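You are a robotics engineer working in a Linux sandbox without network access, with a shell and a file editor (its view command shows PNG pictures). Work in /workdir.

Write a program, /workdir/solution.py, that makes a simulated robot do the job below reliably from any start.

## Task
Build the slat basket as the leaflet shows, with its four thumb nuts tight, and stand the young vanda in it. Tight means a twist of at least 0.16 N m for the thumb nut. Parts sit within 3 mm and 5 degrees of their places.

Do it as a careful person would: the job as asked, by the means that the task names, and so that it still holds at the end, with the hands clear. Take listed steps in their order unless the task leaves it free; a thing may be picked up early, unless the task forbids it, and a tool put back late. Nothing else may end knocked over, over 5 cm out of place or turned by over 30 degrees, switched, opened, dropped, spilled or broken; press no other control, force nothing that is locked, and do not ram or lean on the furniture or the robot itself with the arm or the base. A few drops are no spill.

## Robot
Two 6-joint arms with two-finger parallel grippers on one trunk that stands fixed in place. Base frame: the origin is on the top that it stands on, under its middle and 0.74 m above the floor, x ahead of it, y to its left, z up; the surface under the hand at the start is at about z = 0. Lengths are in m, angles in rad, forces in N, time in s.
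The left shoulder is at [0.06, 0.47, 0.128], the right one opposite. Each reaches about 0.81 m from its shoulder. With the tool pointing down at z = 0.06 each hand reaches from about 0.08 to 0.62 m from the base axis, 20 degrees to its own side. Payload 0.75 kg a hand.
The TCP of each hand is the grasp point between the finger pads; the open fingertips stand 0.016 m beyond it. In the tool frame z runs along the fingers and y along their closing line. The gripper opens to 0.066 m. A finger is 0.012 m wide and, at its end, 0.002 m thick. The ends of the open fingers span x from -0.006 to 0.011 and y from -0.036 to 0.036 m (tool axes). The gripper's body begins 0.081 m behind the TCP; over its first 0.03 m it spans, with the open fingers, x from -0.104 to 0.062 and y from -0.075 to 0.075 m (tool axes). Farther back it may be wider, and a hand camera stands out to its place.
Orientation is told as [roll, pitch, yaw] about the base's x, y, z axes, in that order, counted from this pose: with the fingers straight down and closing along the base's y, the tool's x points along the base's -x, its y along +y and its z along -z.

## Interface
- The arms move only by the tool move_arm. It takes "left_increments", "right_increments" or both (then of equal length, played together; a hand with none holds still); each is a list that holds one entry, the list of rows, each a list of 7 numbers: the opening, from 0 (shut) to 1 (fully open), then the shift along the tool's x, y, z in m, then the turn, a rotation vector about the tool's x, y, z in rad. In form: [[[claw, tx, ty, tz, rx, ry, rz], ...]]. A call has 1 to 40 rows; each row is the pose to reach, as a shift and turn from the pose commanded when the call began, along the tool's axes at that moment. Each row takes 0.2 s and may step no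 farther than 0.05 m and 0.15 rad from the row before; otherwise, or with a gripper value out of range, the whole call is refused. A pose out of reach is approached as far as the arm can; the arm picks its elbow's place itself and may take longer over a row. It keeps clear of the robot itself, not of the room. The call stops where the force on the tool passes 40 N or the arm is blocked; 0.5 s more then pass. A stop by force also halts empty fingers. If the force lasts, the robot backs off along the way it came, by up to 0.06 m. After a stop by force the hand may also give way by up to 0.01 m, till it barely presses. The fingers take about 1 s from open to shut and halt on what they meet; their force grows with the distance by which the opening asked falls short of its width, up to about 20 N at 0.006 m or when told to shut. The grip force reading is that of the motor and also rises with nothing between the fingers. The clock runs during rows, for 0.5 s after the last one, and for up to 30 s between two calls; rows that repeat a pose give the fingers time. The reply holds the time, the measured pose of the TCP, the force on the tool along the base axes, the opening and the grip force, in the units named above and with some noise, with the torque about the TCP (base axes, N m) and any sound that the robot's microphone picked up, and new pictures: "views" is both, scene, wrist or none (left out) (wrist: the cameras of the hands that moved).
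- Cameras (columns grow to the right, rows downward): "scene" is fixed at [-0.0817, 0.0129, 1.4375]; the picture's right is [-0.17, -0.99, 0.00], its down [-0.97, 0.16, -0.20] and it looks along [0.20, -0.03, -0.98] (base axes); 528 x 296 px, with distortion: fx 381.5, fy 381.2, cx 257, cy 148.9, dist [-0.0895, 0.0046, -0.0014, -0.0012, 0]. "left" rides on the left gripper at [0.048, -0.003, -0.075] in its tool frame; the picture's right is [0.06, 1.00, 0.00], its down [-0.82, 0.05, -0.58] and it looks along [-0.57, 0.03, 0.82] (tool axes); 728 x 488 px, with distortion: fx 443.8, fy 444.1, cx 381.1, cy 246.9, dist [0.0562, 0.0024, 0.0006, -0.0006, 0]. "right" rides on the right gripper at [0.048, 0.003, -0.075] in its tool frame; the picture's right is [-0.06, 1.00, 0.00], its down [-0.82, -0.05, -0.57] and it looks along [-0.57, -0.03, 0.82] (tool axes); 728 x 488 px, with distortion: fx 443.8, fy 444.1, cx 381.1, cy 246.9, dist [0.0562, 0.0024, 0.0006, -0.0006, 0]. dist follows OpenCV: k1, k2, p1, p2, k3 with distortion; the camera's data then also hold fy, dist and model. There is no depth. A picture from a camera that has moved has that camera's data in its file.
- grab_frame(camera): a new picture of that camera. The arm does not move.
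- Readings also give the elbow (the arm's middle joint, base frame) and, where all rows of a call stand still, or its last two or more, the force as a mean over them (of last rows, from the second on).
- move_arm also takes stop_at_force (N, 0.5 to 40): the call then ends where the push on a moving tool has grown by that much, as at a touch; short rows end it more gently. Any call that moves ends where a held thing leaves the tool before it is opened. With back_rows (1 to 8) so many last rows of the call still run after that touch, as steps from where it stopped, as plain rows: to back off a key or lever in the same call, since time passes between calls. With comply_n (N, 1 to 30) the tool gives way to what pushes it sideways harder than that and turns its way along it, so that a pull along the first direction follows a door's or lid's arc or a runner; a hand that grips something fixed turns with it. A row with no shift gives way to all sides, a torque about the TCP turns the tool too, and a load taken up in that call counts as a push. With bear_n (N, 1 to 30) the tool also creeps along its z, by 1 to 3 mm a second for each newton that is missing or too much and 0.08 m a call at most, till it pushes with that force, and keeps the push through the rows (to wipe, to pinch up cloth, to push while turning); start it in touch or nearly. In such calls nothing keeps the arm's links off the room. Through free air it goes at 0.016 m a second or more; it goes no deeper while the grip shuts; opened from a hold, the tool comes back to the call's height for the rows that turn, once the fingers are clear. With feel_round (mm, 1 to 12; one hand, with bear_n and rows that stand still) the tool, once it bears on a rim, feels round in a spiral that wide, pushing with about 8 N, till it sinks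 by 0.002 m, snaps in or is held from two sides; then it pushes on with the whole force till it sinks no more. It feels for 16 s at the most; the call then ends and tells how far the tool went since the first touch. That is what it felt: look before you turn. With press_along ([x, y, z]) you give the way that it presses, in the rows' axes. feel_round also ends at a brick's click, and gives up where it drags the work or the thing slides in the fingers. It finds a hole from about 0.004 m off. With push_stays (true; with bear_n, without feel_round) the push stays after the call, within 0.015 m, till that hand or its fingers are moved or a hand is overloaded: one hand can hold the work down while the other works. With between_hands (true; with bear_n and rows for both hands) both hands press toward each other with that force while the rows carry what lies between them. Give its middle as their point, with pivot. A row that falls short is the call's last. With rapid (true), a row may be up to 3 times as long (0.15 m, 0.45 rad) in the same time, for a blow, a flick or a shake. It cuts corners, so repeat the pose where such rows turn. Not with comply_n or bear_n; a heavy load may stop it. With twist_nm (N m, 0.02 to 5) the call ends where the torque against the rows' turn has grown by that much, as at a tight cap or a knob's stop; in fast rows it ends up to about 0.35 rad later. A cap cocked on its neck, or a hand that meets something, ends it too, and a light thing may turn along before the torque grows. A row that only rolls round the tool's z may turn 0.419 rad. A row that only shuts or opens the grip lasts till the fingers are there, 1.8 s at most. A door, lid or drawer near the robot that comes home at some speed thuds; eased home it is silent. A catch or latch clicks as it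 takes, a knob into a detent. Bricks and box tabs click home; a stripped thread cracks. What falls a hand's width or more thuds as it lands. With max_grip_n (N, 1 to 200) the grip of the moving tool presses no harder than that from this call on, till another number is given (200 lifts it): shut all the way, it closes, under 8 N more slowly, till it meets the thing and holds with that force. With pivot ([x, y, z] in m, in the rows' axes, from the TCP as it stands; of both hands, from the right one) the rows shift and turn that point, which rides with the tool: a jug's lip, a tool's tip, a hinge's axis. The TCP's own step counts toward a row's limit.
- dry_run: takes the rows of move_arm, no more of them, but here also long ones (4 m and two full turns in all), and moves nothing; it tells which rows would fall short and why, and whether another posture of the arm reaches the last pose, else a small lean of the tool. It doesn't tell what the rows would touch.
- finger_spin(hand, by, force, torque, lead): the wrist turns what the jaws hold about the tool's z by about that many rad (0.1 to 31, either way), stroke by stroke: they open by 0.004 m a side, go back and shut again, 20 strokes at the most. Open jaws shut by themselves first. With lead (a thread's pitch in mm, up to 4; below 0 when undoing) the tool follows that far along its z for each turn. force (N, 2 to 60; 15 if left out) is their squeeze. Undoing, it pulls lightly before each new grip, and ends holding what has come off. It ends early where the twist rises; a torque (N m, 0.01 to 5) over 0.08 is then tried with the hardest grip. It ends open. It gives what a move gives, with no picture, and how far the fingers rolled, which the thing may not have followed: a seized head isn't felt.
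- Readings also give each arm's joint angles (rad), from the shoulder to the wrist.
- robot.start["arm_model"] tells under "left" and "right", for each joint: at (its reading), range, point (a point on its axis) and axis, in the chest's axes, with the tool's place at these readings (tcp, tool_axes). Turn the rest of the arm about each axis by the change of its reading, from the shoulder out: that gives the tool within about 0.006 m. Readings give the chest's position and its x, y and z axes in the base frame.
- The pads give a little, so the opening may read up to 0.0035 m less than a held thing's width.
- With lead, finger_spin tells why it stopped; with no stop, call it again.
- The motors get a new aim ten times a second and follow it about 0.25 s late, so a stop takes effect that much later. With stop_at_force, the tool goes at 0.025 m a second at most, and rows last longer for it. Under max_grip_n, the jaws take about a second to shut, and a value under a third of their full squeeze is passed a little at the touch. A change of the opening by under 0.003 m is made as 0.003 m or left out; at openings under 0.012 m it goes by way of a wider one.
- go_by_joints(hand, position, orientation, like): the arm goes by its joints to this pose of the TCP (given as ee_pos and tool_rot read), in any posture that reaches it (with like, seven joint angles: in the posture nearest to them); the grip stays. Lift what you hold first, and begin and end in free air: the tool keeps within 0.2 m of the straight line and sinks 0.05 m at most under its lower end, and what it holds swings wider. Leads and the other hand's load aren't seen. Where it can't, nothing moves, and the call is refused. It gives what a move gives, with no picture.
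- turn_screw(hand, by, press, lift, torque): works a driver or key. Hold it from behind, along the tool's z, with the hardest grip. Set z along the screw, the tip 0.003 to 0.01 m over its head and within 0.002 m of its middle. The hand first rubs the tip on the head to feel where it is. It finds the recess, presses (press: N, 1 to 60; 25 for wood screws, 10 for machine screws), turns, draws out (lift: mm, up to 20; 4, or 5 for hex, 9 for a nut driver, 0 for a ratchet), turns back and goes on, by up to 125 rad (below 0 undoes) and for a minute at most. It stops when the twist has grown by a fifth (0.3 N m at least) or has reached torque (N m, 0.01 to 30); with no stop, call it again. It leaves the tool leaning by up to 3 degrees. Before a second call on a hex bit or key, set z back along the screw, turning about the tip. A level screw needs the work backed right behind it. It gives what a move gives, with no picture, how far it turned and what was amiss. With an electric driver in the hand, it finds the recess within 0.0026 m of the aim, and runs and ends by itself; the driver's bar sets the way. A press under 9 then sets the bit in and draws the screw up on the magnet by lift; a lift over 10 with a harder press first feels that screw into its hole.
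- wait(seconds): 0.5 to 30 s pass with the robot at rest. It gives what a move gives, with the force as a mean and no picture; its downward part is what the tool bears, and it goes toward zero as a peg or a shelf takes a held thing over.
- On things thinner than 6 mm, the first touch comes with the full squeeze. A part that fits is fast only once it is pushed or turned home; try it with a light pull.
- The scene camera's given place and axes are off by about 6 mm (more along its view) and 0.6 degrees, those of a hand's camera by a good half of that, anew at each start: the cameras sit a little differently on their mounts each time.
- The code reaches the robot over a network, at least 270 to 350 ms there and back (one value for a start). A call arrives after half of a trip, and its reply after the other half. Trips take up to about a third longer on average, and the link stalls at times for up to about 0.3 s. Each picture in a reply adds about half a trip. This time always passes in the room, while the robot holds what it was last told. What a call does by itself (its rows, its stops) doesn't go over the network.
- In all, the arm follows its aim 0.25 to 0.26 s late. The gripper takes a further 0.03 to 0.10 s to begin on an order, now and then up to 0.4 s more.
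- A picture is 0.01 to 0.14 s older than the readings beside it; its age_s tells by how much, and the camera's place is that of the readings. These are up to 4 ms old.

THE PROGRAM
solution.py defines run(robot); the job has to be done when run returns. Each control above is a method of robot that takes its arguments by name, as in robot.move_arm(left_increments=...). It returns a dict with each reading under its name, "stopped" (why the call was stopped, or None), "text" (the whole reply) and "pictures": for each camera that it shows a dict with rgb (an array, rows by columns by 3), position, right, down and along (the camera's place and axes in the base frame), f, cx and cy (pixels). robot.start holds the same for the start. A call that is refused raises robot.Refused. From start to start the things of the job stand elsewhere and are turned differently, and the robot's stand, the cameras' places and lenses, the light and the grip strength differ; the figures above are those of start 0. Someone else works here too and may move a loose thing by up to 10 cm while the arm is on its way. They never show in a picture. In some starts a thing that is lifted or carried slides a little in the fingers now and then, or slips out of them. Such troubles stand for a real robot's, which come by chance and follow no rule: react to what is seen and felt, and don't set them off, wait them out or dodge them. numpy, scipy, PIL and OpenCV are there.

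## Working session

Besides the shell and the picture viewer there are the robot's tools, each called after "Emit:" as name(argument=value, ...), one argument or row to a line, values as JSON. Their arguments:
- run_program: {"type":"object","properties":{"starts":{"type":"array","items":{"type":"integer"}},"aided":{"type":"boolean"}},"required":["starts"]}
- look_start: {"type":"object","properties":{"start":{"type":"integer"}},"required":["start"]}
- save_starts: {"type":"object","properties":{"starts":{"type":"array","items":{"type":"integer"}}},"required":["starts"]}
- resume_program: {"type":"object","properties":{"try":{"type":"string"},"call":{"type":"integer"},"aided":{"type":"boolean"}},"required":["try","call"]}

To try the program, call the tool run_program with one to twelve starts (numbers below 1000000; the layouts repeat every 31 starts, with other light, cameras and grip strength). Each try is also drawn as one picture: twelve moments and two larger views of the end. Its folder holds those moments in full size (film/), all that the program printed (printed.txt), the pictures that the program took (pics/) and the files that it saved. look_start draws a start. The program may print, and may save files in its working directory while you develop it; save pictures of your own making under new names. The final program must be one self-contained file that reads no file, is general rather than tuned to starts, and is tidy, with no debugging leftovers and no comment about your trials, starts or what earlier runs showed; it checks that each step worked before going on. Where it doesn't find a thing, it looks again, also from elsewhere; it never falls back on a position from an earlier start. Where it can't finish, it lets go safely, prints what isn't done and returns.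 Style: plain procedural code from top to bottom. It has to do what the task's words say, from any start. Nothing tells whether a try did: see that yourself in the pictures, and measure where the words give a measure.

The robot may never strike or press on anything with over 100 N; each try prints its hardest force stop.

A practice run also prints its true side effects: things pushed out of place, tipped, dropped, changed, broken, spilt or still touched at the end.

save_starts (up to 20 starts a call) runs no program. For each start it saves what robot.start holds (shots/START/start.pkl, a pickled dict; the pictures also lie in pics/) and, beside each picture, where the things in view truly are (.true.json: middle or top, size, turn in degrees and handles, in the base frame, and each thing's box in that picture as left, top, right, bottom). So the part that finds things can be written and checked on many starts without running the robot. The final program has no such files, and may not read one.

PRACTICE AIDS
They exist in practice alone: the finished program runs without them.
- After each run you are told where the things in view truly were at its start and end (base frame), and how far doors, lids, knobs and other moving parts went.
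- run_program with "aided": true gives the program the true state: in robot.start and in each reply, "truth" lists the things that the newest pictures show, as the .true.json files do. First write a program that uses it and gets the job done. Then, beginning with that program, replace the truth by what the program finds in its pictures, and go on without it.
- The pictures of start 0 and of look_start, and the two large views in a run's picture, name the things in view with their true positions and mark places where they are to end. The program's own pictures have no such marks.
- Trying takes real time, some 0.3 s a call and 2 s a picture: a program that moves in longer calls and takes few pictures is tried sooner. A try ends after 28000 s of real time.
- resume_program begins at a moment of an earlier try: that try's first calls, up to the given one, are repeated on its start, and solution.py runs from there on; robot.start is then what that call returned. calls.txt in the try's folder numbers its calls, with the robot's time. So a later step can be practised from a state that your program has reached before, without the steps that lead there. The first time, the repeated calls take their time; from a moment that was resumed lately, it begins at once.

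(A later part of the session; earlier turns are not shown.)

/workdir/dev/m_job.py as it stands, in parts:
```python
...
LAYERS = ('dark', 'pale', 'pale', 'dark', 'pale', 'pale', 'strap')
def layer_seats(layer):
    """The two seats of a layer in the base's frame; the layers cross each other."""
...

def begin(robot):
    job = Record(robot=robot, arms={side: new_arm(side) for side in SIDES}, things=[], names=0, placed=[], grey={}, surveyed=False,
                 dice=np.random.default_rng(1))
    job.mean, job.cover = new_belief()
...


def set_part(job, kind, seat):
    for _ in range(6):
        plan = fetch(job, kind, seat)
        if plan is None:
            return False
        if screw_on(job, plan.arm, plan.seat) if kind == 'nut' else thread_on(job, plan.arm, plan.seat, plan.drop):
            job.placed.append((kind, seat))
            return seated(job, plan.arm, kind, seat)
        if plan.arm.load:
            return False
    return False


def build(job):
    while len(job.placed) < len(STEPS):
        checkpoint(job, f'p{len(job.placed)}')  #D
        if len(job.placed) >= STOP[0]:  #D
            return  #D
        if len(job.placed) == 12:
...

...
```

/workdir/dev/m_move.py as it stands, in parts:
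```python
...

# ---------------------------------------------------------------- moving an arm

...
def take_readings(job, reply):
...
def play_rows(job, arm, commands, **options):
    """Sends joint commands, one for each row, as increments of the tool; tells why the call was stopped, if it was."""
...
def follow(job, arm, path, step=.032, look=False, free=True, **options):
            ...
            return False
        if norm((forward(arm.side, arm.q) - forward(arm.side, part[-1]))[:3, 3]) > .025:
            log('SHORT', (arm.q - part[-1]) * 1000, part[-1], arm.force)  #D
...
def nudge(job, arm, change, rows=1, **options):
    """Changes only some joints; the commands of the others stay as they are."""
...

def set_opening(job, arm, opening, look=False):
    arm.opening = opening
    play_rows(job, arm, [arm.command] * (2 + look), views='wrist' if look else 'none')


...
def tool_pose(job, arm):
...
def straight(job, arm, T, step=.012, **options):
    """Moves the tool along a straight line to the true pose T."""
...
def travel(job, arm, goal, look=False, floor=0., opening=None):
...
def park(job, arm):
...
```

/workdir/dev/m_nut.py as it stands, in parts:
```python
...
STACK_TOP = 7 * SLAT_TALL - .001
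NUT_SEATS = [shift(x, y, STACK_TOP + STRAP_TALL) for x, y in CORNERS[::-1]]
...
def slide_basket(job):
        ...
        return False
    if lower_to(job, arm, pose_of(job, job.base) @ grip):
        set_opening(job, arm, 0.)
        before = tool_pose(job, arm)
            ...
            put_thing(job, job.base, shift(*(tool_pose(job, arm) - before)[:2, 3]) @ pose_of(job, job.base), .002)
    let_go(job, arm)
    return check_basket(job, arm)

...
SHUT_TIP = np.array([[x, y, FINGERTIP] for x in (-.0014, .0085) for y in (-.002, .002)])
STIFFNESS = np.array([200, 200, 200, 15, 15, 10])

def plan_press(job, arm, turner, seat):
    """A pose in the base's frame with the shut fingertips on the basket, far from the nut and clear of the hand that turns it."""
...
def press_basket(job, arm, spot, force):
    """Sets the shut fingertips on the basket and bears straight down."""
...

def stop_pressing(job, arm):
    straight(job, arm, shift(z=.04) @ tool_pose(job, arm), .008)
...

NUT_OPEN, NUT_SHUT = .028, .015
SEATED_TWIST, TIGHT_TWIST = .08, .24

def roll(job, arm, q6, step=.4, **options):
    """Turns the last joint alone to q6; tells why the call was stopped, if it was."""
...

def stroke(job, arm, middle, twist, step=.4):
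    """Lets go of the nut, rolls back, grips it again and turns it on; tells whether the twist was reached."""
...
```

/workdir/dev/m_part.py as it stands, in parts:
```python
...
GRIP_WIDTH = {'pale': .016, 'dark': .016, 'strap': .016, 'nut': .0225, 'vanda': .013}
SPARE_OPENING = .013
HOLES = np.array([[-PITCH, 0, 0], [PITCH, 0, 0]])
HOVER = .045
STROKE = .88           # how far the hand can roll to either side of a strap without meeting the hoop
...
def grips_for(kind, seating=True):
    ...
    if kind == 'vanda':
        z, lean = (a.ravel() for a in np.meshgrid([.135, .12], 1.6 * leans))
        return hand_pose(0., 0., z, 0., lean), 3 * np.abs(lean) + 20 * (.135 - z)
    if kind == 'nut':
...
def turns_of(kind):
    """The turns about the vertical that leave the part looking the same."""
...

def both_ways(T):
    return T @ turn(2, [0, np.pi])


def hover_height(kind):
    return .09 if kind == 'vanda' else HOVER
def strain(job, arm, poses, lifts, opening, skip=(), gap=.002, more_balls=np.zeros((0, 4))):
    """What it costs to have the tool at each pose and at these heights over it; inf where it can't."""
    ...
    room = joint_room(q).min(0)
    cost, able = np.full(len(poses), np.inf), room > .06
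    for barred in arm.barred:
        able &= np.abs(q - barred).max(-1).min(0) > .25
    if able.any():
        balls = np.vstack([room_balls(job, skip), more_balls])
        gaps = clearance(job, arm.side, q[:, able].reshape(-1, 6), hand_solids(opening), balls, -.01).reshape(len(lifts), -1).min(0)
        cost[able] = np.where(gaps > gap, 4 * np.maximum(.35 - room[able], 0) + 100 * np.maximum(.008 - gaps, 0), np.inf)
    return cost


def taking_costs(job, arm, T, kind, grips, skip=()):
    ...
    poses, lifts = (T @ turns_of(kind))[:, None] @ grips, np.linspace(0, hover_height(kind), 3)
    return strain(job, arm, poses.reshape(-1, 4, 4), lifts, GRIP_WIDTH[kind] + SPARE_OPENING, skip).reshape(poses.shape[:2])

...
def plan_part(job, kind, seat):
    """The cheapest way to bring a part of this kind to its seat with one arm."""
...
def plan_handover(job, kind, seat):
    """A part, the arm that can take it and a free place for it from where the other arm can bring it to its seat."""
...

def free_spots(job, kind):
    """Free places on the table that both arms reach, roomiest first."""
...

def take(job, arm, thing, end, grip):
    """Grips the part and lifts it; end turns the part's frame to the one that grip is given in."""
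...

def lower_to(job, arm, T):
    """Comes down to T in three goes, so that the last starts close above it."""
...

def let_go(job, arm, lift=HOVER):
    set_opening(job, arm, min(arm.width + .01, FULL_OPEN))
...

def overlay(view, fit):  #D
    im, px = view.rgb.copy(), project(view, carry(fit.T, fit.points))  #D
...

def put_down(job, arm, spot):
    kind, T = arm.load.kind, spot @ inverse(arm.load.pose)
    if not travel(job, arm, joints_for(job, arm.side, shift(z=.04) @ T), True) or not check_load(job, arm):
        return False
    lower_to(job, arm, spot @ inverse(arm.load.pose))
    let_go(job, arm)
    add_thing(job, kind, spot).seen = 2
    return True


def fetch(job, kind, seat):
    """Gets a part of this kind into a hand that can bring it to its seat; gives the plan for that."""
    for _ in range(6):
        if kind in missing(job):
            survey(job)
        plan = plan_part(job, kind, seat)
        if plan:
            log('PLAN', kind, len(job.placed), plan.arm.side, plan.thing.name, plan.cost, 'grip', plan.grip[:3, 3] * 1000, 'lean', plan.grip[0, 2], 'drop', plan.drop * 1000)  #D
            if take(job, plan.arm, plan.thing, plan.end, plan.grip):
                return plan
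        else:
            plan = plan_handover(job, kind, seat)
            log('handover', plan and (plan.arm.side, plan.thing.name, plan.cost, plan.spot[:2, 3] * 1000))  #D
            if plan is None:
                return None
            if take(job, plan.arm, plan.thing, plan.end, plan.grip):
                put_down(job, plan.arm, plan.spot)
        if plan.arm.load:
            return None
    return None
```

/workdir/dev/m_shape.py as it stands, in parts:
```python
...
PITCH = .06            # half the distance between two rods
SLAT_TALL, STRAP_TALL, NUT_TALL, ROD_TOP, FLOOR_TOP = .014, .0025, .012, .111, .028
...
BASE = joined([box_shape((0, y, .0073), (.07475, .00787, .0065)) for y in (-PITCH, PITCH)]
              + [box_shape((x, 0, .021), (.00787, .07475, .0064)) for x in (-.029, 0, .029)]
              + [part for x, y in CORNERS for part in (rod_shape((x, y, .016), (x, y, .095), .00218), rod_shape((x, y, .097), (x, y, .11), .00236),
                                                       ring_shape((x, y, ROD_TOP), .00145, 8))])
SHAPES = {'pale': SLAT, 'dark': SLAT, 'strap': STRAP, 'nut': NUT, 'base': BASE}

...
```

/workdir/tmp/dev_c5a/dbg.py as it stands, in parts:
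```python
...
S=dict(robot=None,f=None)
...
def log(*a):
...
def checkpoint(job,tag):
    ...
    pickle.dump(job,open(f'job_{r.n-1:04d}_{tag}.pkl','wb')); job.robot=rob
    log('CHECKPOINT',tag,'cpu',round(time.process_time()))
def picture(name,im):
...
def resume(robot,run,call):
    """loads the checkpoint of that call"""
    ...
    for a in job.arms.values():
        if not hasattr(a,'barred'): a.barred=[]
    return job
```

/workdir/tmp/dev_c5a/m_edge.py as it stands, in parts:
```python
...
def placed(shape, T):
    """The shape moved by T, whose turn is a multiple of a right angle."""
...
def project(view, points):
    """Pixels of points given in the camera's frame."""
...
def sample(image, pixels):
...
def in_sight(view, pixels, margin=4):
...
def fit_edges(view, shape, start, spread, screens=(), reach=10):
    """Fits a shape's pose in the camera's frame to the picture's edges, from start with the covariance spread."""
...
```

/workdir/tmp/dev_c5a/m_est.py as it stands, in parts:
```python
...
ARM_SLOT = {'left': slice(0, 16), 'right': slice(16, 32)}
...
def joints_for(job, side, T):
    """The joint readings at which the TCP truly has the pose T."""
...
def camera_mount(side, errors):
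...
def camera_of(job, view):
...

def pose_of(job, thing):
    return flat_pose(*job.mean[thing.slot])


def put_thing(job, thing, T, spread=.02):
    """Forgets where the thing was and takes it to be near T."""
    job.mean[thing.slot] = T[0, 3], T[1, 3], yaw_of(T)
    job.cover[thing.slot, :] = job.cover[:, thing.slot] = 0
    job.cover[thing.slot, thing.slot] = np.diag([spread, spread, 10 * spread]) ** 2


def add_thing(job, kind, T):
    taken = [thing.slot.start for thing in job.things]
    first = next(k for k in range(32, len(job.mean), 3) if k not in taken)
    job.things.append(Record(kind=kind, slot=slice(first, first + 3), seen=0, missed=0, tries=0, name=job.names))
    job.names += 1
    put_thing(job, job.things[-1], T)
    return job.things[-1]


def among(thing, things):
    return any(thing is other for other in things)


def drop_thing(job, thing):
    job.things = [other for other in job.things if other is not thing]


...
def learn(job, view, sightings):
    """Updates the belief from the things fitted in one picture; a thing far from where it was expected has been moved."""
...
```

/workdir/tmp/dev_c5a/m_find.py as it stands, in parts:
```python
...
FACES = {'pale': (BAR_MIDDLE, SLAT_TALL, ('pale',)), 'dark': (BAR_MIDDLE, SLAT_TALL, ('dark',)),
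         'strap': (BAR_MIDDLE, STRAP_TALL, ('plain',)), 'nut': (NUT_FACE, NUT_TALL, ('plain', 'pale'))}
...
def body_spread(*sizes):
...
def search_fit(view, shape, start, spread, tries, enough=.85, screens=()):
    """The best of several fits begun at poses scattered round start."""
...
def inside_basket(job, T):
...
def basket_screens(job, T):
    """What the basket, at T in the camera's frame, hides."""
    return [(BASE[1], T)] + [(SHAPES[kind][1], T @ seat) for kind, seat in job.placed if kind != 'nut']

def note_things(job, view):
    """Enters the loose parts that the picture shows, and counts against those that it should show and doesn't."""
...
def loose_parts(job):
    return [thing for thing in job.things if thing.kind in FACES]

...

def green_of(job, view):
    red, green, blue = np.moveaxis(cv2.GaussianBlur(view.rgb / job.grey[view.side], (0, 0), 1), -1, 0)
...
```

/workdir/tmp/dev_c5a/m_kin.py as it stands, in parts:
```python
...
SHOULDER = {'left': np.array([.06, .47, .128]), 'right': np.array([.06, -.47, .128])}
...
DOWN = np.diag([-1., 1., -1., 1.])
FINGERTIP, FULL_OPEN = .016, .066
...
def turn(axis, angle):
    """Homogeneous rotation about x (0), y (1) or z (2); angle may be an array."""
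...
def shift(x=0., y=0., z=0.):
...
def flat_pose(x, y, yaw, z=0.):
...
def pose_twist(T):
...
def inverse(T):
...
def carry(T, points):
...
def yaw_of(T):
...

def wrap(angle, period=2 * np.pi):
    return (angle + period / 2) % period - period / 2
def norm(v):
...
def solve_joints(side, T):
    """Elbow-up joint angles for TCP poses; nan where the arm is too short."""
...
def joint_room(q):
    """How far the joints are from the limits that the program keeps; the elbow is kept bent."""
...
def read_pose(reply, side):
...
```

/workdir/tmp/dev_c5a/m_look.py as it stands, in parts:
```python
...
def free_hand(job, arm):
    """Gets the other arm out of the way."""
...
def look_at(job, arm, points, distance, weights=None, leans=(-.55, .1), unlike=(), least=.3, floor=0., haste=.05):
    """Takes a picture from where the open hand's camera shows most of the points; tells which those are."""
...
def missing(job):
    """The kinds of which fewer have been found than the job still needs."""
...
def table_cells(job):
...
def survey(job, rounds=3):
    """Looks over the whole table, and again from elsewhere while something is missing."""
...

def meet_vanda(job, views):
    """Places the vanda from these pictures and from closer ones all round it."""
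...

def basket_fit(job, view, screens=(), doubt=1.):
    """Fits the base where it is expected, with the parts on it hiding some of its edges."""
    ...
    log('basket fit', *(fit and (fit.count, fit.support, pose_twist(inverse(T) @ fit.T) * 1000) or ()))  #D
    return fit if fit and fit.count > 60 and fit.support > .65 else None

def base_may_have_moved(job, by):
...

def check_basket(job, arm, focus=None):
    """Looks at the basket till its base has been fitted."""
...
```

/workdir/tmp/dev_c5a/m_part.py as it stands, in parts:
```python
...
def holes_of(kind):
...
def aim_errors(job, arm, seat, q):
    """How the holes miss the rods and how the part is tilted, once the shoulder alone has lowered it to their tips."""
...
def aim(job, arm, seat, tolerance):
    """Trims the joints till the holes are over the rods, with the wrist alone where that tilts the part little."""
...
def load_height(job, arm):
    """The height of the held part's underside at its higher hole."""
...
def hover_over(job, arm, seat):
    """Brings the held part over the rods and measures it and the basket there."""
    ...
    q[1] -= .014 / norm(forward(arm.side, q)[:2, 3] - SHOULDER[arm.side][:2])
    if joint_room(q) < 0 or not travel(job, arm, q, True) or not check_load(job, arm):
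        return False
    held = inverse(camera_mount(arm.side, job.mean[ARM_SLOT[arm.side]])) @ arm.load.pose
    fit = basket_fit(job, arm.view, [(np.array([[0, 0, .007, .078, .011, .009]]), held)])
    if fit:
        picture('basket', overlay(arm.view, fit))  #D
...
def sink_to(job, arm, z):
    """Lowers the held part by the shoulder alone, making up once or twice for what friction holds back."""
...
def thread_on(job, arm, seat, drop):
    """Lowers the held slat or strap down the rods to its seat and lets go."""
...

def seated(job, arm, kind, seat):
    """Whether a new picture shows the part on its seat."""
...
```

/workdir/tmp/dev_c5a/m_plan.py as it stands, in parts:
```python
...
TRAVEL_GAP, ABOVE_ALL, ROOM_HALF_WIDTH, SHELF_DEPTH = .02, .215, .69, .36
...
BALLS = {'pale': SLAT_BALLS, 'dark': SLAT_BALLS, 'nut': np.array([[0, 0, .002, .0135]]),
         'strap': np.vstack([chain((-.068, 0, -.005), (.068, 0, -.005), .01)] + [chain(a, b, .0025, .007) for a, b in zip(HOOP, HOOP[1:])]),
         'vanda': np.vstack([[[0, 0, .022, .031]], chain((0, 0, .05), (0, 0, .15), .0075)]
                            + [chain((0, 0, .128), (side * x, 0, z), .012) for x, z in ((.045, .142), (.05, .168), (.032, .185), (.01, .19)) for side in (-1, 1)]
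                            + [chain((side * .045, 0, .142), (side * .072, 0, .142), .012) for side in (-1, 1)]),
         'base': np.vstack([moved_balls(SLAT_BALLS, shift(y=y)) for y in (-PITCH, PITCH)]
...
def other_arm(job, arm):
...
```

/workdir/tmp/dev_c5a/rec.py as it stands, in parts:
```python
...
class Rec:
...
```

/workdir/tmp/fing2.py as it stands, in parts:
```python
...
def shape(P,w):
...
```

View /workdir/tmp/a.png

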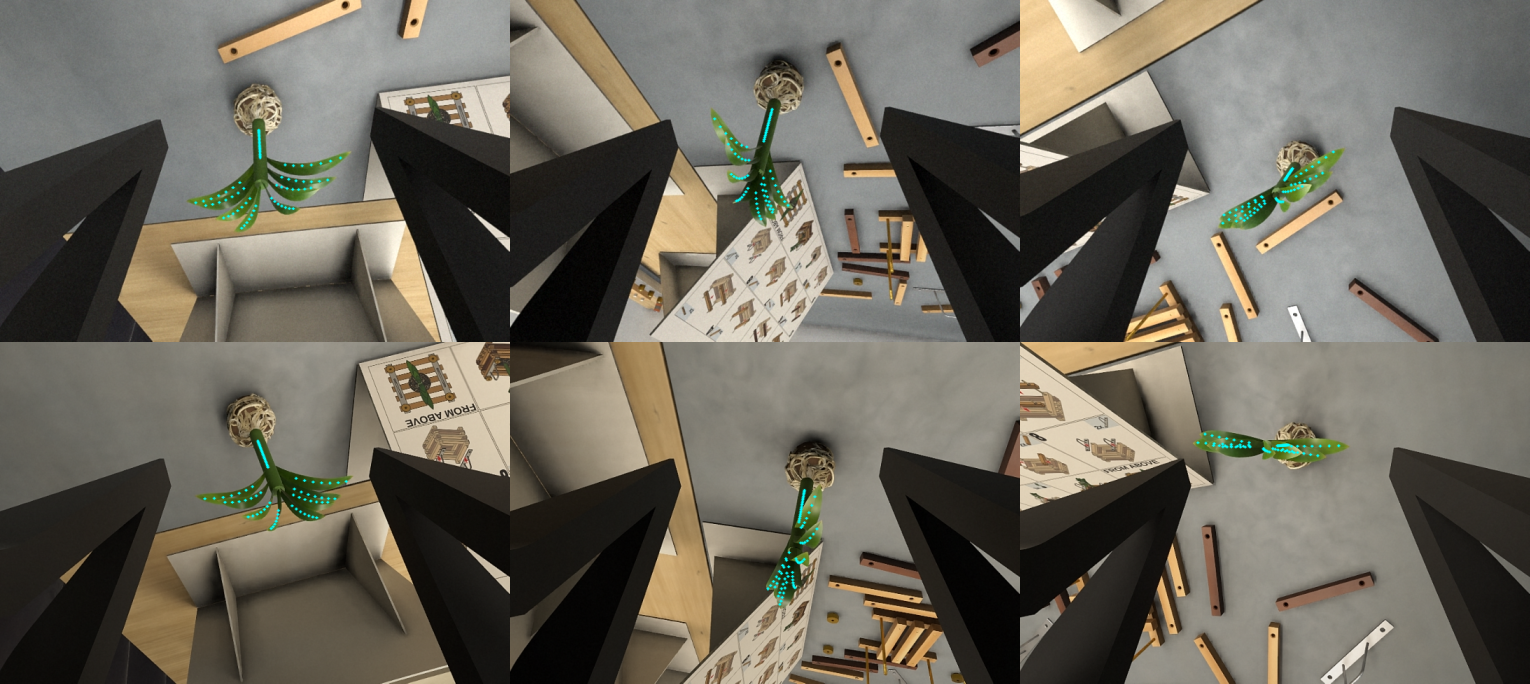

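```bash
cd /workdir; python3 - <<'E'
def sub(f,a,b):
    f='/workdir/dev/'+f; s=open(f).read(); assert s.count(a)==1,(f,a,s.count(a)); open(f,'w').write(s.replace(a,b))
def between(f,a,b,new):
    f='/workdir/dev/'+f; s=open(f).read(); i=s.index(a); j=s.index(b,i) if b else len(s); open(f,'w').write(s[:i]+new+s[j:])
# ---- things with a lie
between('m_est.py','def pose_of','def among','''def pose_of(job, thing):
    return flat_pose(*job.mean[thing.slot]) @ thing.lie


def put_thing(job, thing, T, spread=.02):
    """Forgets where the thing was and takes it to be near T; only a stray keeps the height and the tilt of T."""
    job.mean[thing.slot] = T[0, 3], T[1, 3], yaw_of(T)
    job.cover[thing.slot, :] = job.cover[:, thing.slot] = 0
    job.cover[thing.slot, thing.slot] = np.diag([spread, spread, 10 * spread]) ** 2
    thing.lie = inverse(flat_pose(*job.mean[thing.slot])) @ T if thing.stray else np.eye(4)


def add_thing(job, kind, T, stray=False):
    taken = [thing.slot.start for thing in job.things]
    first = next(k for k in range(32, len(job.mean), 3) if k not in taken)
    job.things.append(Record(kind=kind, slot=slice(first, first + 3), stray=stray, seen=0, missed=0, tries=0))
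    job.things[-1].name, job.names = job.names, job.names + 1  #D
    put_thing(job, job.things[-1], T)
    return job.things[-1]


''')
sub('m_est.py','''def drop_thing(job, thing):
''','''def drop_thing(job, thing):
    job.last_place[thing.kind] = pose_of(job, thing)[:2, 3]
''')
sub('m_kin.py','''def wrap(''','''def both_ways(T):
    return T @ turn(2, [0, np.pi])


def wrap(''')
sub('m_part.py','''def both_ways(T):
    return T @ turn(2, [0, np.pi])


''','')
sub('m_shape.py','''SHAPES = {''','''LEAVES = np.array([[78, 5, 139, 108, 149], [-70, -9, 147, 115, 156], [62, -5, 154, 122, 159], [-54, 1, 163, 128, 168],     # tip, then the
                   [45, 4, 168, 135, 170], [-36, 0, 181, 142, 180], [27, 2, 187, 148, 184], [-19, 1, 196, 152, 189]]) / 1000  # heights of foot and bend
STEM = np.linspace([0, 0, .06], [0, 0, .11], 20)
VANDA = np.vstack([STEM] + [(1 - t) ** 2 * np.array([0, 0, foot]) + 2 * t * (1 - t) * np.array([.4 * x, .4 * y, bend]) + t * t * np.array([x, y, z])
                            for x, y, z, foot, bend in LEAVES for t in np.linspace(.35, .95, 7)])
SHAPES = {''')
sub('m_find.py',"if thing.kind in FACES]","if thing.kind in FACES and not thing.stray]")
between('m_find.py','def green_of',None,'''# ---------------------------------------------------------------- finding the vanda by its green

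def green_of(job, view):
    red, green, blue = np.moveaxis(cv2.GaussianBlur(view.rgb / job.grey[view.side], (0, 0), 1), -1, 0)
    return cv2.GaussianBlur(np.clip((green - np.maximum(red, blue)) / (green + .06) / .08 - 1.5, -1, 1).astype(np.float32), (0, 0), 2.8)


def green_votes(job, views, points):
    """For each point, how green the pictures are there, summed over those that show it."""
    votes = np.zeros(points.shape[:-1])
    for view in views:
        if not hasattr(view, 'green'):
            view.green = green_of(job, view)
        seen = carry(inverse(camera_of(job, view)), points)
        pixels = project(view, seen)
        votes += sample(view.green, pixels) * (in_sight(view, pixels) & (seen[..., 2] > .05))
    return votes


def fit_vanda(job, views, start, reach=.005):
    """Slides and turns the vanda from start till its stem and its leaves' ribs lie on green; gives the pose and how green they are."""
    fits = []
    for T in both_ways(start):
        for spread in np.geomspace(reach, .0003, 9):
            x, y, swing, spin = job.dice.normal(0, spread, (4, 160)) * (np.arange(160) > 0)
            middle = shift(*carry(T, STEM)[-1])
            poses = middle @ flat_pose(x, y, 8 * swing) @ inverse(middle) @ T @ turn(2, 15 * spin)
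            score = green_votes(job, views, carry(poses, VANDA)).mean(1)
            T = poses[np.argmax(score)]
        fits.append((T, score.max()))
    return max(fits, key=lambda fit: fit[1])


def find_vanda(job, views):
    """The pose of the standing vanda, from its stem over the root ball; None if the pictures don't agree on one."""
    x, y = np.mgrid[-.1:.7:.005, -.66:.66:.005]
    stem = np.mean([green_votes(job, views, np.dstack([x, y, z + 0 * x])) for z in np.linspace(.062, .13, 6)], 0)
    best = np.argmax(stem - .3 * np.maximum(green_votes(job, views, np.dstack([x, y, .02 + 0 * x])), 0))
    poses = flat_pose(x.flat[best], y.flat[best], np.radians(np.arange(0, 360, 3)))
    T, green = fit_vanda(job, views, poses[np.argmax(green_votes(job, views, carry(poses, VANDA)).sum(1))])
    return T if green > .6 else None
''')
between('m_look.py','def meet_vanda','def basket_fit','''def nearest_arm(job, place):
    return min(job.arms.values(), key=lambda arm: norm(SHOULDER[arm.side][:2] - place[:2]))


def gauge_vanda(job, T, floor=0.):
    """The vanda's pose from three close pictures round T; None if it isn't there."""
    arm, poses, views = nearest_arm(job, T[:3, 3]), [], []
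    while len(views) < 3 and look_at(job, arm, carry(T, BALLS['vanda'][:, :3]), .28, leans=(-.4, .5), unlike=poses, floor=floor, haste=.02) is not None:
        poses, views = poses + [tool_pose(job, arm)], views + [arm.view]
        fit = inside_basket(job, T) and basket_fit(job, arm.view, [(VANDA_BOXES, inverse(camera_of(job, arm.view)) @ T)])
        if fit and fit.count > 120:
            learn(job, arm.view, [(job.base, fit)])
    T, green = fit_vanda(job, views, T, .012)
    log('gauge vanda', len(views), green, T[:3, 3] * 1000, np.degrees(yaw_of(T)))  #D
    for k, view in enumerate(views):  #D
        picture(f'vanda{k}', spots_on(view, carry(inverse(camera_of(job, view)) @ T, VANDA)))  #D
    return T if len(views) > 1 and green > .4 * len(views) else None


def spots_on(view, points):  #D
    im = view.rgb.copy()  #D
    for p in project(view, points):  #D
        cv2.circle(im, (int(p[0] * 16), int(p[1] * 16)), 24, (0, 255, 255), -1, cv2.LINE_AA, 4)  #D
    return im  #D


def meet_vanda(job, views):
    """Enters the vanda, if these pictures show it standing."""
    T = find_vanda(job, views)
    T = None if T is None else gauge_vanda(job, T, ABOVE_ALL)
    if T is not None:
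        job.things = [thing for thing in job.things if thing is job.base or thing.seen > 2 or norm((pose_of(job, thing) - T)[:2, 3]) > .07]
        add_thing(job, 'vanda', T)


''')
sub('m_shape.py','SHAPES = {','VANDA_BOXES = np.array([[0, 0, .025, .028, .028, .028], [0, 0, .09, .008, .008, .04], [0, 0, .16, .07, .016, .035]])\nSHAPES = {')
sub('m_look.py','''def nearest_arm''','''def look_round(job, place, radius=.13):
    """Pictures of the table round a place, from several sides, till nothing is missing."""
    cells, arm, poses, views = table_cells(job), nearest_arm(job, place), [], []
    cells = cells[norm(cells[:, :2] - place) < radius]
    weights = np.exp(-(norm(cells[:, :2] - place) / radius) ** 2)
    while len(views) < 3 and len(cells) and missing(job):
        shown = look_at(job, arm, cells, .33, weights / weights.sum(), unlike=poses, least=.15, floor=ABOVE_ALL * ('vanda' in missing(job)))
        if shown is None:
            break
        weights[shown] *= .4
        poses, views = poses + [tool_pose(job, arm)], views + [arm.view]
        note_things(job, arm.view)
    log('look round', place * 1000, len(views), missing(job))  #D
    return views


def nearest_arm''')
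sub('m_look.py',"return fit if fit and fit.count > 60 and fit.support > .65 else None","return fit if fit and fit.count > 24 and fit.support > (.65 if fit.count > 60 else .85) else None")
between('m_look.py','def check_basket',None,'''def check_basket(job, arm, focus=None, unlike=()):
    """Looks at the basket till its base has been fitted."""
    poses = list(unlike)
    for doubt in (2, 30, 300):
        points = carry(pose_of(job, job.base), BASE[0][::12, :3] if focus is None else np.vstack([BASE[0][::24, :3], focus]))
        if look_at(job, arm, points, .27, unlike=poses, leans=(-.55, .2), haste=.12) is None:
            return False
        poses.append(tool_pose(job, arm))
        fit = basket_fit(job, arm.view, doubt=doubt)
        if fit and fit.count > 200:
            learn(job, arm.view, [(job.base, fit)])
            return True
    return False
''')
sub('m_find.py',"for kind, seat in job.placed if kind != 'nut']","for kind, seat in job.placed if kind not in ('nut', 'vanda')]")
# ---- moving
sub('m_move.py','[:3, 3]) > .025:','[:3, 3]) > .03:')
sub('m_move.py','''def set_opening(job, arm, opening, look=False):
    arm.opening = opening
    play_rows(job, arm, [arm.command] * (2 + look), views='wrist' if look else 'none')
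''','''def set_opening(job, arm, opening):
    arm.opening = opening
    if play_rows(job, arm, [arm.command] * 2, views='none'):
        play_rows(job, arm, [arm.command] * 2, views='none')


def relax(job, arm):
    """Takes the command back to where the arm is, so that it no longer bears on what it touches."""
    arm.edge = np.zeros(6)
    play_rows(job, arm, [arm.q + arm.sag], views='none')
''')
# ---- parts
sub('m_part.py',"""    cost, able = np.full(len(poses), np.inf), room > .06
    for barred in arm.barred:
        able &= np.abs(q - barred).max(-1).min(0) > .25
""","""    cost, able = np.full(len(poses), np.inf), room > .06
""")
sub('m_part.py',"""gaps, 0), np.inf)
    return cost
""","""gaps, 0), np.inf)
    return cost + sum(3 * (np.abs(q - barred).max(-1).min(0) < .25) for barred in arm.barred)
""")
sub('m_part.py',"SPARE_OPENING = .013\n","OPENING = {'pale': .029, 'dark': .029, 'strap': .029, 'nut': .0355, 'vanda': .04}\n")
sub('m_part.py',"GRIP_WIDTH[kind] + SPARE_OPENING, skip)","OPENING[kind], skip)")
sub('m_part.py',"np.meshgrid([.135, .12], 1.6 * leans))","np.meshgrid([.13, .115], 1.6 * leans))")
sub('m_part.py',"20 * (.135 - z)","20 * (.13 - z)")
between('m_part.py','def take(','def lower_to','''def sighted(job, view, thing):
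    """Whether the picture shows the thing where it was; its place is brought up to date."""
    if thing.kind == 'vanda':
        T, green = fit_vanda(job, [view], pose_of(job, thing))
        log('vanda check', green, (T - pose_of(job, thing))[:2, 3] * 1000, np.degrees(wrap(yaw_of(T) - yaw_of(pose_of(job, thing)))))  #D
        return green > .2 and norm((T - pose_of(job, thing))[:2, 3]) < .008
    return among(thing, note_things(job, view))


def take(job, arm, thing, end, grip):
    """Grips the part and lifts it; end turns the part's frame to the one that grip is given in."""
    free_hand(job, arm)
    thing.tries += 1
    was, hover = pose_of(job, thing), hover_height(thing.kind)
    if not travel(job, arm, joints_for(job, arm.side, shift(z=hover) @ was @ end @ grip), True, opening=FULL_OPEN):
        return False
    found = sighted(job, arm.view, thing)
    log('take', arm.side, thing.kind, thing.name, found, pose_twist(inverse(was) @ pose_of(job, thing))[[0, 1, 5]] * 1000)  #D
    if not found:
        drop_thing(job, thing)
        return False
    T, arm.opening = pose_of(job, thing) @ end @ grip, OPENING[thing.kind]
    if not np.isfinite(strain(job, arm, T[None], (0, hover / 2), arm.opening, [thing], 0.)[0]) or not lower_to(job, arm, shift(z=-.001 * (thing.kind == 'strap')) @ T):
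        straight(job, arm, shift(z=hover) @ T)
        return False
    if thing.kind == 'strap':
        relax(job, arm)
    set_opening(job, arm, 0.)
    arm.load = Record(kind=thing.kind, pose=inverse(tool_pose(job, arm)) @ pose_of(job, thing) @ end)
    arm.load.pose[1, 3] = 0
    log('gripped', arm.width * 1000)  #D
    drop_thing(job, thing)
    if abs(arm.width + .001 - GRIP_WIDTH[thing.kind]) > .003:
        let_go(job, arm)
        return False
    straight(job, arm, shift(z=HOVER) @ tool_pose(job, arm), look=True)
    return check_load(job, arm)


''')
between('m_part.py','def let_go','def overlay','''def let_go(job, arm, lift=0.):
    kind = arm.load.kind
    job.last_place[kind] = tool_pose(job, arm)[:2, 3]
    set_opening(job, arm, OPENING[kind] if kind == 'vanda' else min(arm.width + .01, FULL_OPEN))
    arm.load = None
    straight(job, arm, shift(z=lift or hover_height(kind)) @ tool_pose(job, arm), .02)


def still_held(job, arm):
    if arm.load and arm.width < GRIP_WIDTH[arm.load.kind] - .0045:
        log('LOST', arm.load.kind, arm.width * 1000, tool_pose(job, arm)[:3, 3] * 1000)  #D
        job.last_place[arm.load.kind], arm.load = tool_pose(job, arm)[:2, 3], None
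    return bool(arm.load)


def check_load(job, arm):
    """Measures how the held part sits in the fingers, from the hand's latest picture; it may have pivoted between them."""
    if not still_held(job, arm) or arm.load.kind == 'vanda':
        return bool(arm.load)
    mount, load, fits = camera_mount(arm.side, job.mean[ARM_SLOT[arm.side]]), arm.load, []
    spread = body_spread(.002, .001, .002, .004, .004, .004) if load.kind == 'nut' else body_spread(.003, .001, .002, .02, .04, .015)
    for pivot in (0,) if load.kind == 'nut' else (0, .12, -.12, .25, -.25, .4, -.4, .55, -.55, .7, -.7):
        start = shift(.003, 0, .011) @ turn(1, pivot) @ shift(-.003, 0, -.011) @ load.pose
        fits += filter(None, [search_fit(arm.view, SHAPES[load.kind], inverse(mount) @ start, spread, 6 if pivot else 14, .86)])
        if fits and fits[-1].support > .8:
            break
    fit = max(fits, key=lambda fit: fit.support + .03 * (fit is fits[0]), default=None)
    log('held', *(fit and (fit.count, fit.support, pose_twist(inverse(load.pose) @ mount @ fit.T) * 1000, len(fits)) or ()))  #D
    fit and picture('held', overlay(arm.view, fit))  #D
    if not fit or fit.support < .62:
        return False
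    load.pose = mount @ fit.T
    return True


''')
between('m_part.py','def put_down',None,'''def put_down(job, arm, spot):
    if not travel(job, arm, joints_for(job, arm.side, shift(z=.04) @ spot @ inverse(arm.load.pose)), True):
        return False
    kind, known = arm.load.kind, check_load(job, arm)
    if not arm.load:
        return False
    lower_to(job, arm, spot @ inverse(arm.load.pose))
    let_go(job, arm)
    spot = gauge_vanda(job, spot) if kind == 'vanda' else spot
    if known and spot is not None:
        add_thing(job, kind, spot).seen = 2
    return True


def put_aside(job, arm):
    """Lays what the hand still holds on a free place nearby."""
    for _ in range(3):
        if still_held(job, arm):
            spots = free_spots(job, arm.load.kind, tool_pose(job, arm)[:2, 3])
            spots = (spots[:, None] @ turns_of(arm.load.kind)).reshape(-1, 4, 4)
            cost = strain(job, arm, spots @ inverse(arm.load.pose), (.003, HOVER), OPENING[arm.load.kind]) + np.linspace(0, 2, len(spots))
            log('put aside', cost.min(), spots[np.argmin(cost), :2, 3] * 1000)  #D
            if np.isfinite(cost.min()):
                put_down(job, arm, spots[np.argmin(cost)])
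    return not arm.load


def search(job, kind):
    """Looks for a missing part: round its last place first, then all over the table."""
    views = look_round(job, job.last_place[kind]) if kind in job.last_place else []
    if kind == 'vanda' and views:
        meet_vanda(job, views)
    return kind not in missing(job) or survey(job)


def fetch(job, kind, seat):
    """Gets a part of this kind into a hand that can bring it to its seat; gives the plan for that."""
    for _ in range(10):
        if not all([put_aside(job, arm) for arm in job.arms.values()]):
            return None
        if kind in missing(job):
            search(job, kind)
        plan = plan_part(job, kind, seat)
        if plan:
            log('PLAN', kind, len(job.placed), plan.arm.side, plan.thing.name, plan.cost, 'grip', plan.grip[:3, 3] * 1000, 'lean', plan.grip[0, 2], 'drop', plan.drop * 1000)  #D
            if take(job, plan.arm, plan.thing, plan.end, plan.grip):
                return plan
        else:
            plan = plan_handover(job, kind, seat)
            log('handover', plan and (plan.arm.side, plan.thing.name, plan.cost, plan.spot[:2, 3] * 1000))  #D
            if plan is None:
                return None
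            if take(job, plan.arm, plan.thing, plan.end, plan.grip):
                put_down(job, plan.arm, plan.spot)
    return None
''')
between('m_part.py','def free_spots','# ------','''def free_spots(job, kind, near=None):
    """Free places on the table, the roomiest first: near a given place, or else where both arms reach."""
    x, y, yaw = (a.ravel() for a in np.mgrid[-.18:.19:.02, -.18:.19:.02, 0:np.pi:np.pi / (1 if kind == 'nut' else 8)])
    middle = np.array([.24, 0]) if near is None else near
    poses, balls = flat_pose(x + middle[0], y + middle[1], yaw), room_balls(job)
    balls = balls[(balls[:, 2] < .03) & (norm(balls[:, :2] - middle) < .4)]
    ends = carry(poses, HOLES * (.01 if kind == 'nut' else 1.15))
    gap = gap_to_segment(ends[:, 0], ends[:, 1], balls) - (.03 if kind == 'vanda' else .01)
    on_table = norm(ends[:, :, None, :2] - table_cells(job)[:, :2]).min(2).max(1) < .03
    reach = np.array([norm(poses[:, :2, 3] - at[:2]) for at in SHOULDER.values()])
    score = np.minimum(gap, .03) - .3 * np.maximum((reach.max(0) if near is None else reach.min(0)) - .52, 0) - .05 * np.hypot(x, y) * (near is not None)
    order = np.argsort(job.dice.uniform(0, .004, len(x)) - score)
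    return poses[order[((gap > .012) & on_table & (poses[:, 0, 3] > .06))[order]][:80]]


''')
# ---- rods
between('m_rods.py','def seated',None,'''def find_on_rods(job, arm, kind, seat):
    """The pose, in the base's frame, in which new pictures show the part on or over its seat; None if they don't."""
    poses, rise = [], ROD_TOP - seat[2, 3]
    spread = body_spread(.0005, .0005, .003, .003, .003, .003) if kind == 'nut' else body_spread(.001, .001, .002, .01, .02, .01)
    while len(poses) < 3 and check_basket(job, arm, carry(seat, SHAPES[kind][0][::2 if kind == 'nut' else 8, :3]), poses):
        poses.append(tool_pose(job, arm))
        T = inverse(camera_of(job, arm.view)) @ pose_of(job, job.base)
        lifts = [(0, 0)] + [(a, b) for a in np.linspace(0, rise, 4) for b in np.linspace(0, rise, 4) if len(poses) > 1 and abs(a - b) < .06 * (kind != 'nut') + .001]
        starts = [T @ seat @ shift(z=(a + b) / 2) @ turn(1, np.arctan2(a - b, 2 * PITCH)) for a, b in lifts]
        fits = [fit_edges(arm.view, SHAPES[kind], start, spread, basket_screens(job, T), reach=10) for start in starts]
        fit = max(filter(None, fits), key=lambda fit: fit.support + .1 * (fit is fits[0]), default=None)
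        log('verify', *(fit and (fit.count, fit.support, pose_twist(inverse(T @ seat) @ fit.T) * 1000) or ()), 'base', job.mean[job.base.slot] * 1000)  #D
        fit and picture('verify', overlay(arm.view, fit))  #D
        if fit and fit.support > .7 and (len(poses) > 1 or on_seat(kind, inverse(T) @ fit.T, seat)):
            return inverse(T) @ fit.T
    return None


def on_seat(kind, T, seat):
    return T is not None and (carry(T, holes_of(kind))[:, 2] - seat[2, 3]).max() < .0028


def set_bar(job, plan):
    """Threads the held slat or strap on; one that is left hanging on the rods is entered as a stray."""
    kind = plan.arm.load.kind
    if not thread_on(job, plan.arm, plan.seat, plan.drop):
        return False
    T = find_on_rods(job, plan.arm, kind, plan.seat)
    if T is not None and not on_seat(kind, T, plan.seat):
        add_thing(job, kind, pose_of(job, job.base) @ T, stray=True)
    return on_seat(kind, T, plan.seat)
''')
sub('m_rods.py',"""    if joint_room(q) < 0 or not travel(job, arm, q, True) or not check_load(job, arm):
        return False
""","""    if joint_room(q) < 0 or not travel(job, arm, q, True) or not check_load(job, arm):
        return False
    if norm((tool_pose(job, arm) @ arm.load.pose)[:2, 2]) > .1:
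        return hover_over(job, arm, seat)
""")
# ---- nuts
sub('m_nut.py',"np.array([200, 200, 200, 15, 15, 10])","np.array([180, 180, 180, 40, 40, 10])")
sub('m_nut.py',"""    if lower_to(job, arm, pose_of(job, job.base) @ grip):
""","""    if lower_to(job, arm, pose_of(job, job.base) @ grip):
""")
sub('m_nut.py',"""    let_go(job, arm)
    return check_basket""","""    set_opening(job, arm, OPENING['pale'])
    straight(job, arm, shift(z=HOVER) @ tool_pose(job, arm), .02)
    return check_basket""")
between('m_nut.py','def stroke(',None,'''def stroke(job, arm, start, end, twist, step):
    """Lets go of the nut, rolls back, grips it again and turns it on; tells how far it turned till the twist was reached."""
    arm.opening = NUT_OPEN
    roll(job, arm, start)
    above = tool_pose(job, arm)[2, 3] - NUT_GRIP_HEIGHT
    if abs(above) > .002:
        nudge(job, arm, np.array([0, above / norm((tool_pose(job, arm)[:3, 3] - SHOULDER[arm.side])[:2]), 0, 0, 0, 0]))
    arm.opening = NUT_SHUT
    stopped = roll(job, arm, end, step, twist_nm=twist)
    log('stroke', twist, arm.q[5] - start, 'w', arm.width * 1000, 'M', arm.moment[2] * 100, 'at', (inverse(pose_of(job, job.base)) @ tool_pose(job, arm))[:3, 3] * 1000, 'F', arm.force)  #D
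    return arm.q[5] - start if stopped and 'torque' in stopped else None


def run_down(job, arm, middle):
    """Spins the nut down and tightens it; it is tight once a fresh grip meets the full twist almost at once."""
    slips = 0
    for _ in range(48):
        first = stroke(job, arm, middle - STROKE, middle + STROKE, SEATED_TWIST, .4)
        if arm.width < NUT_SHUT + .003:
            return False
        if first is not None:
            for _ in range(3):
                turned = stroke(job, arm, middle - .5, middle + .5, TIGHT_TWIST, .05)
                if turned is None:
                    break
                if turned < .25:
                    return True
            slips += 1
        if slips > 3:
            break
    return False


def start_nut(job, arm, seat):
    """Lowers the held nut over the rod's tip."""
    for _ in range(4):
        if not hover_over(job, arm, seat):
            return False
        aim(job, arm, seat, .0005)
        sink_to(job, arm, ROD_TOP - .007)
        if not check_load(job, arm):
            return False
        log('engage', (load_height(job, arm) - ROD_TOP) * 1000, aim_errors(job, arm, seat, arm.q)[0] * 1000, arm.force)  #D
        if load_height(job, arm) < ROD_TOP - .003:
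            relax(job, arm)
            job.last_place['nut'], arm.load = tool_pose(job, arm)[:2, 3], None
            return True
        straight(job, arm, shift(z=.02) @ tool_pose(job, arm))
    return False


def tighten(job, arm, seat, force):
    """Turns the nut between the fingers tight while the other hand holds the basket; both hands then rise."""
    holder, middle, tight = other_arm(job, arm), arm.q[5], False
    for _ in range(3):
        spot = plan_press(job, holder, arm, seat)
        pressing = spot is not None and press_basket(job, holder, spot, force)
        if pressing:
            picture('press', job.robot.grab_frame(camera='scene')['pictures']['scene']['rgb'])  #D
            tight = run_down(job, arm, middle)
            HOOK[0](job, arm, middle)  #D
            arm.opening = NUT_OPEN
            roll(job, arm, middle)
        if spot is not None:
            straight(job, holder, shift(z=.04) @ tool_pose(job, holder), .008)
        if pressing:
            break
    set_opening(job, arm, NUT_OPEN)
    straight(job, arm, shift(z=.03) @ tool_pose(job, arm))
    base_may_have_moved(job, .003)
    return tight


def set_nut(job, plan):
    """Screws the held nut on, and goes back to it as long as it is on its rod and not tight."""
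    arm, seat = plan.arm, plan.seat
    if not start_nut(job, arm, seat):
        return False
    for force in (8., 11., 14.):
        tight = tighten(job, arm, seat, force)
        T = find_on_rods(job, arm, 'nut', seat)
        log('NUT', tight, T is not None and (T - seat)[:3, 3] * 1000)  #D
        if tight and (T is None or on_seat('nut', T, seat)):
            return True
        grip = pose_of(job, job.base) @ shift(*seat[:2, 3], NUT_GRIP_HEIGHT) @ turn(2, yaw_of(seat)) @ DOWN
        if T is None or not travel(job, arm, joints_for(job, arm.side, shift(z=.024) @ grip), opening=NUT_OPEN + .004) or not lower_to(job, arm, grip):
            break
    job.stuck = T is not None
    return False


# ---------------------------------------------------------------- standing the vanda in the basket

def set_vanda(job, plan):
    """Lowers the held vanda between the hoops onto the floor; if it doesn't stand in its place, it is entered to be taken again."""
    arm = plan.arm
    T = pose_of(job, job.base) @ plan.seat @ inverse(arm.load.pose)
    if not travel(job, arm, joints_for(job, arm.side, shift(z=.07) @ T)) or not straight(job, arm, shift(z=.04) @ T) or not still_held(job, arm):
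        return False
    lower_to(job, arm, shift(z=-.001) @ T)
    let_go(job, arm)
    vanda = add_thing(job, 'vanda', pose_of(job, job.base) @ plan.seat, stray=True)
    T = gauge_vanda(job, pose_of(job, vanda))
    if T is not None:
        put_thing(job, vanda, T)
        miss = inverse(pose_of(job, job.base) @ plan.seat) @ T
        log('VANDA', miss[:2, 3] * 1000, np.degrees(wrap(yaw_of(miss), np.pi)))  #D
        job.vanda_tries += 1
        if norm(miss[:2, 3]) > .0014 + .0003 * job.vanda_tries or abs(wrap(yaw_of(miss), np.pi)) > .04 + .005 * job.vanda_tries:
            return False
    drop_thing(job, vanda)
    return T is not None


HOOK = [lambda *a: None]  #D
''')
between('m_nut.py','def stop_pressing','# -------','')
sub('m_nut.py',"NUT_OPEN, NUT_SHUT = .028, .015\n","NUT_OPEN, NUT_SHUT, NUT_GRIP_HEIGHT = .028, .015, STACK_TOP + STRAP_TALL + .021\n")
between('m_job.py','STEPS =','def begin','''STEPS = ([(kind, seat) for layer, kind in enumerate(LAYERS) for seat in layer_seats(layer)] + [('nut', seat) for seat in NUT_SEATS]
         + [('vanda', shift(z=FLOOR_TOP))])
SETTERS = {'pale': set_bar, 'dark': set_bar, 'strap': set_bar, 'nut': set_nut, 'vanda': set_vanda}


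''')
sub('m_job.py',"names=0, placed=[], grey={}, surveyed=False,\n                 dice=np.random.default_rng(1))","placed=[], grey={}, last_place={},\n                 surveyed=False, stuck=False, vanda_tries=0, dice=np.random.default_rng(1))\n    job.names = 0  #D")
between('m_job.py','def set_part','def build','''def set_part(job, kind, seat):
    if kind == 'vanda':
        for thing in [thing for thing in job.things if thing.kind == kind]:
            T = gauge_vanda(job, pose_of(job, thing))
            drop_thing(job, thing) if T is None else put_thing(job, thing, T)
    for _ in range(7):
        plan = fetch(job, kind, seat)
        if plan and SETTERS[kind](job, plan):
            job.placed.append((kind, seat))
            return True
        if plan is None or job.stuck:
            break
    return False


''')
sub('m_job.py',"        build(job)\n","        build(job)\n    for arm in job.arms.values():\n        put_aside(job, arm)\n        park(job, arm)\n")
sub('dbg.py',"log('CHECKPOINT',tag,'cpu',round(time.process_time()))","log('CHECKPOINT',tag,'cpu',round(time.process_time()),'real',round(time.time()-r.t0),*[x for a in job.arms.values() for x in (a.sag*1000,a.play*1000)])")
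sub('dbg.py',"        if not hasattr(a,'barred'): a.barred=[]\n","""        if not hasattr(a,'barred'): a.barred=[]
    for k,v in dict(last_place={},stuck=False,vanda_tries=0).items():
        if not hasattr(job,k): setattr(job,k,v)
    for t in job.things:
        if not hasattr(t,'lie'): t.lie=np.eye(4); t.stray=False
""")
E
cat > dev/exp.py <<'E'
from m_job import *
import dbg,m_job,m_nut,glob,os
from rec import Rec
def where(robot):
    """finds the checkpoint whose time matches"""
    for f in sorted(glob.glob(f'/workdir/runs/0*_start*/dbg.txt')):
        for l in open(f):
            w=l.split()
            if len(w)>3 and w[2]=='CHECKPOINT' and abs(float(w[1][:-1])-robot.start['t'])<.6:
                j=pickle.load(open(glob.glob(os.path.dirname(f)+f'/job_{int(w[0]):04d}_*.pkl')[0],'rb'))
                if all(np.abs(a.q-solve_joints(s,read_pose(robot.start,s))).max()<.03 for s,a in j.arms.items()): return f.split('/')[-2],int(w[0])
import pickle
def resumed(robot):
    job=dbg.resume(robot,*where(robot)); take_readings(job,job.robot.start)
    return job
def finish(job):
    build(job)
    for arm in job.arms.values(): put_aside(job,arm); park(job,arm)
def run(robot):
    if robot.start['t']>1: finish(resumed(robot))
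    else:
        robot=Rec(robot); dbg.S['robot']=robot; m_job.run(robot)
E
python3 -m pyflakes dev/m_*.py 2>&1 | grep -v "may be undefined\|unable to detect" | head; python3 -c "
import sys; sys.path.insert(0,'dev'); import exp"
```

```text
python3.13: No module named pyflakes
```

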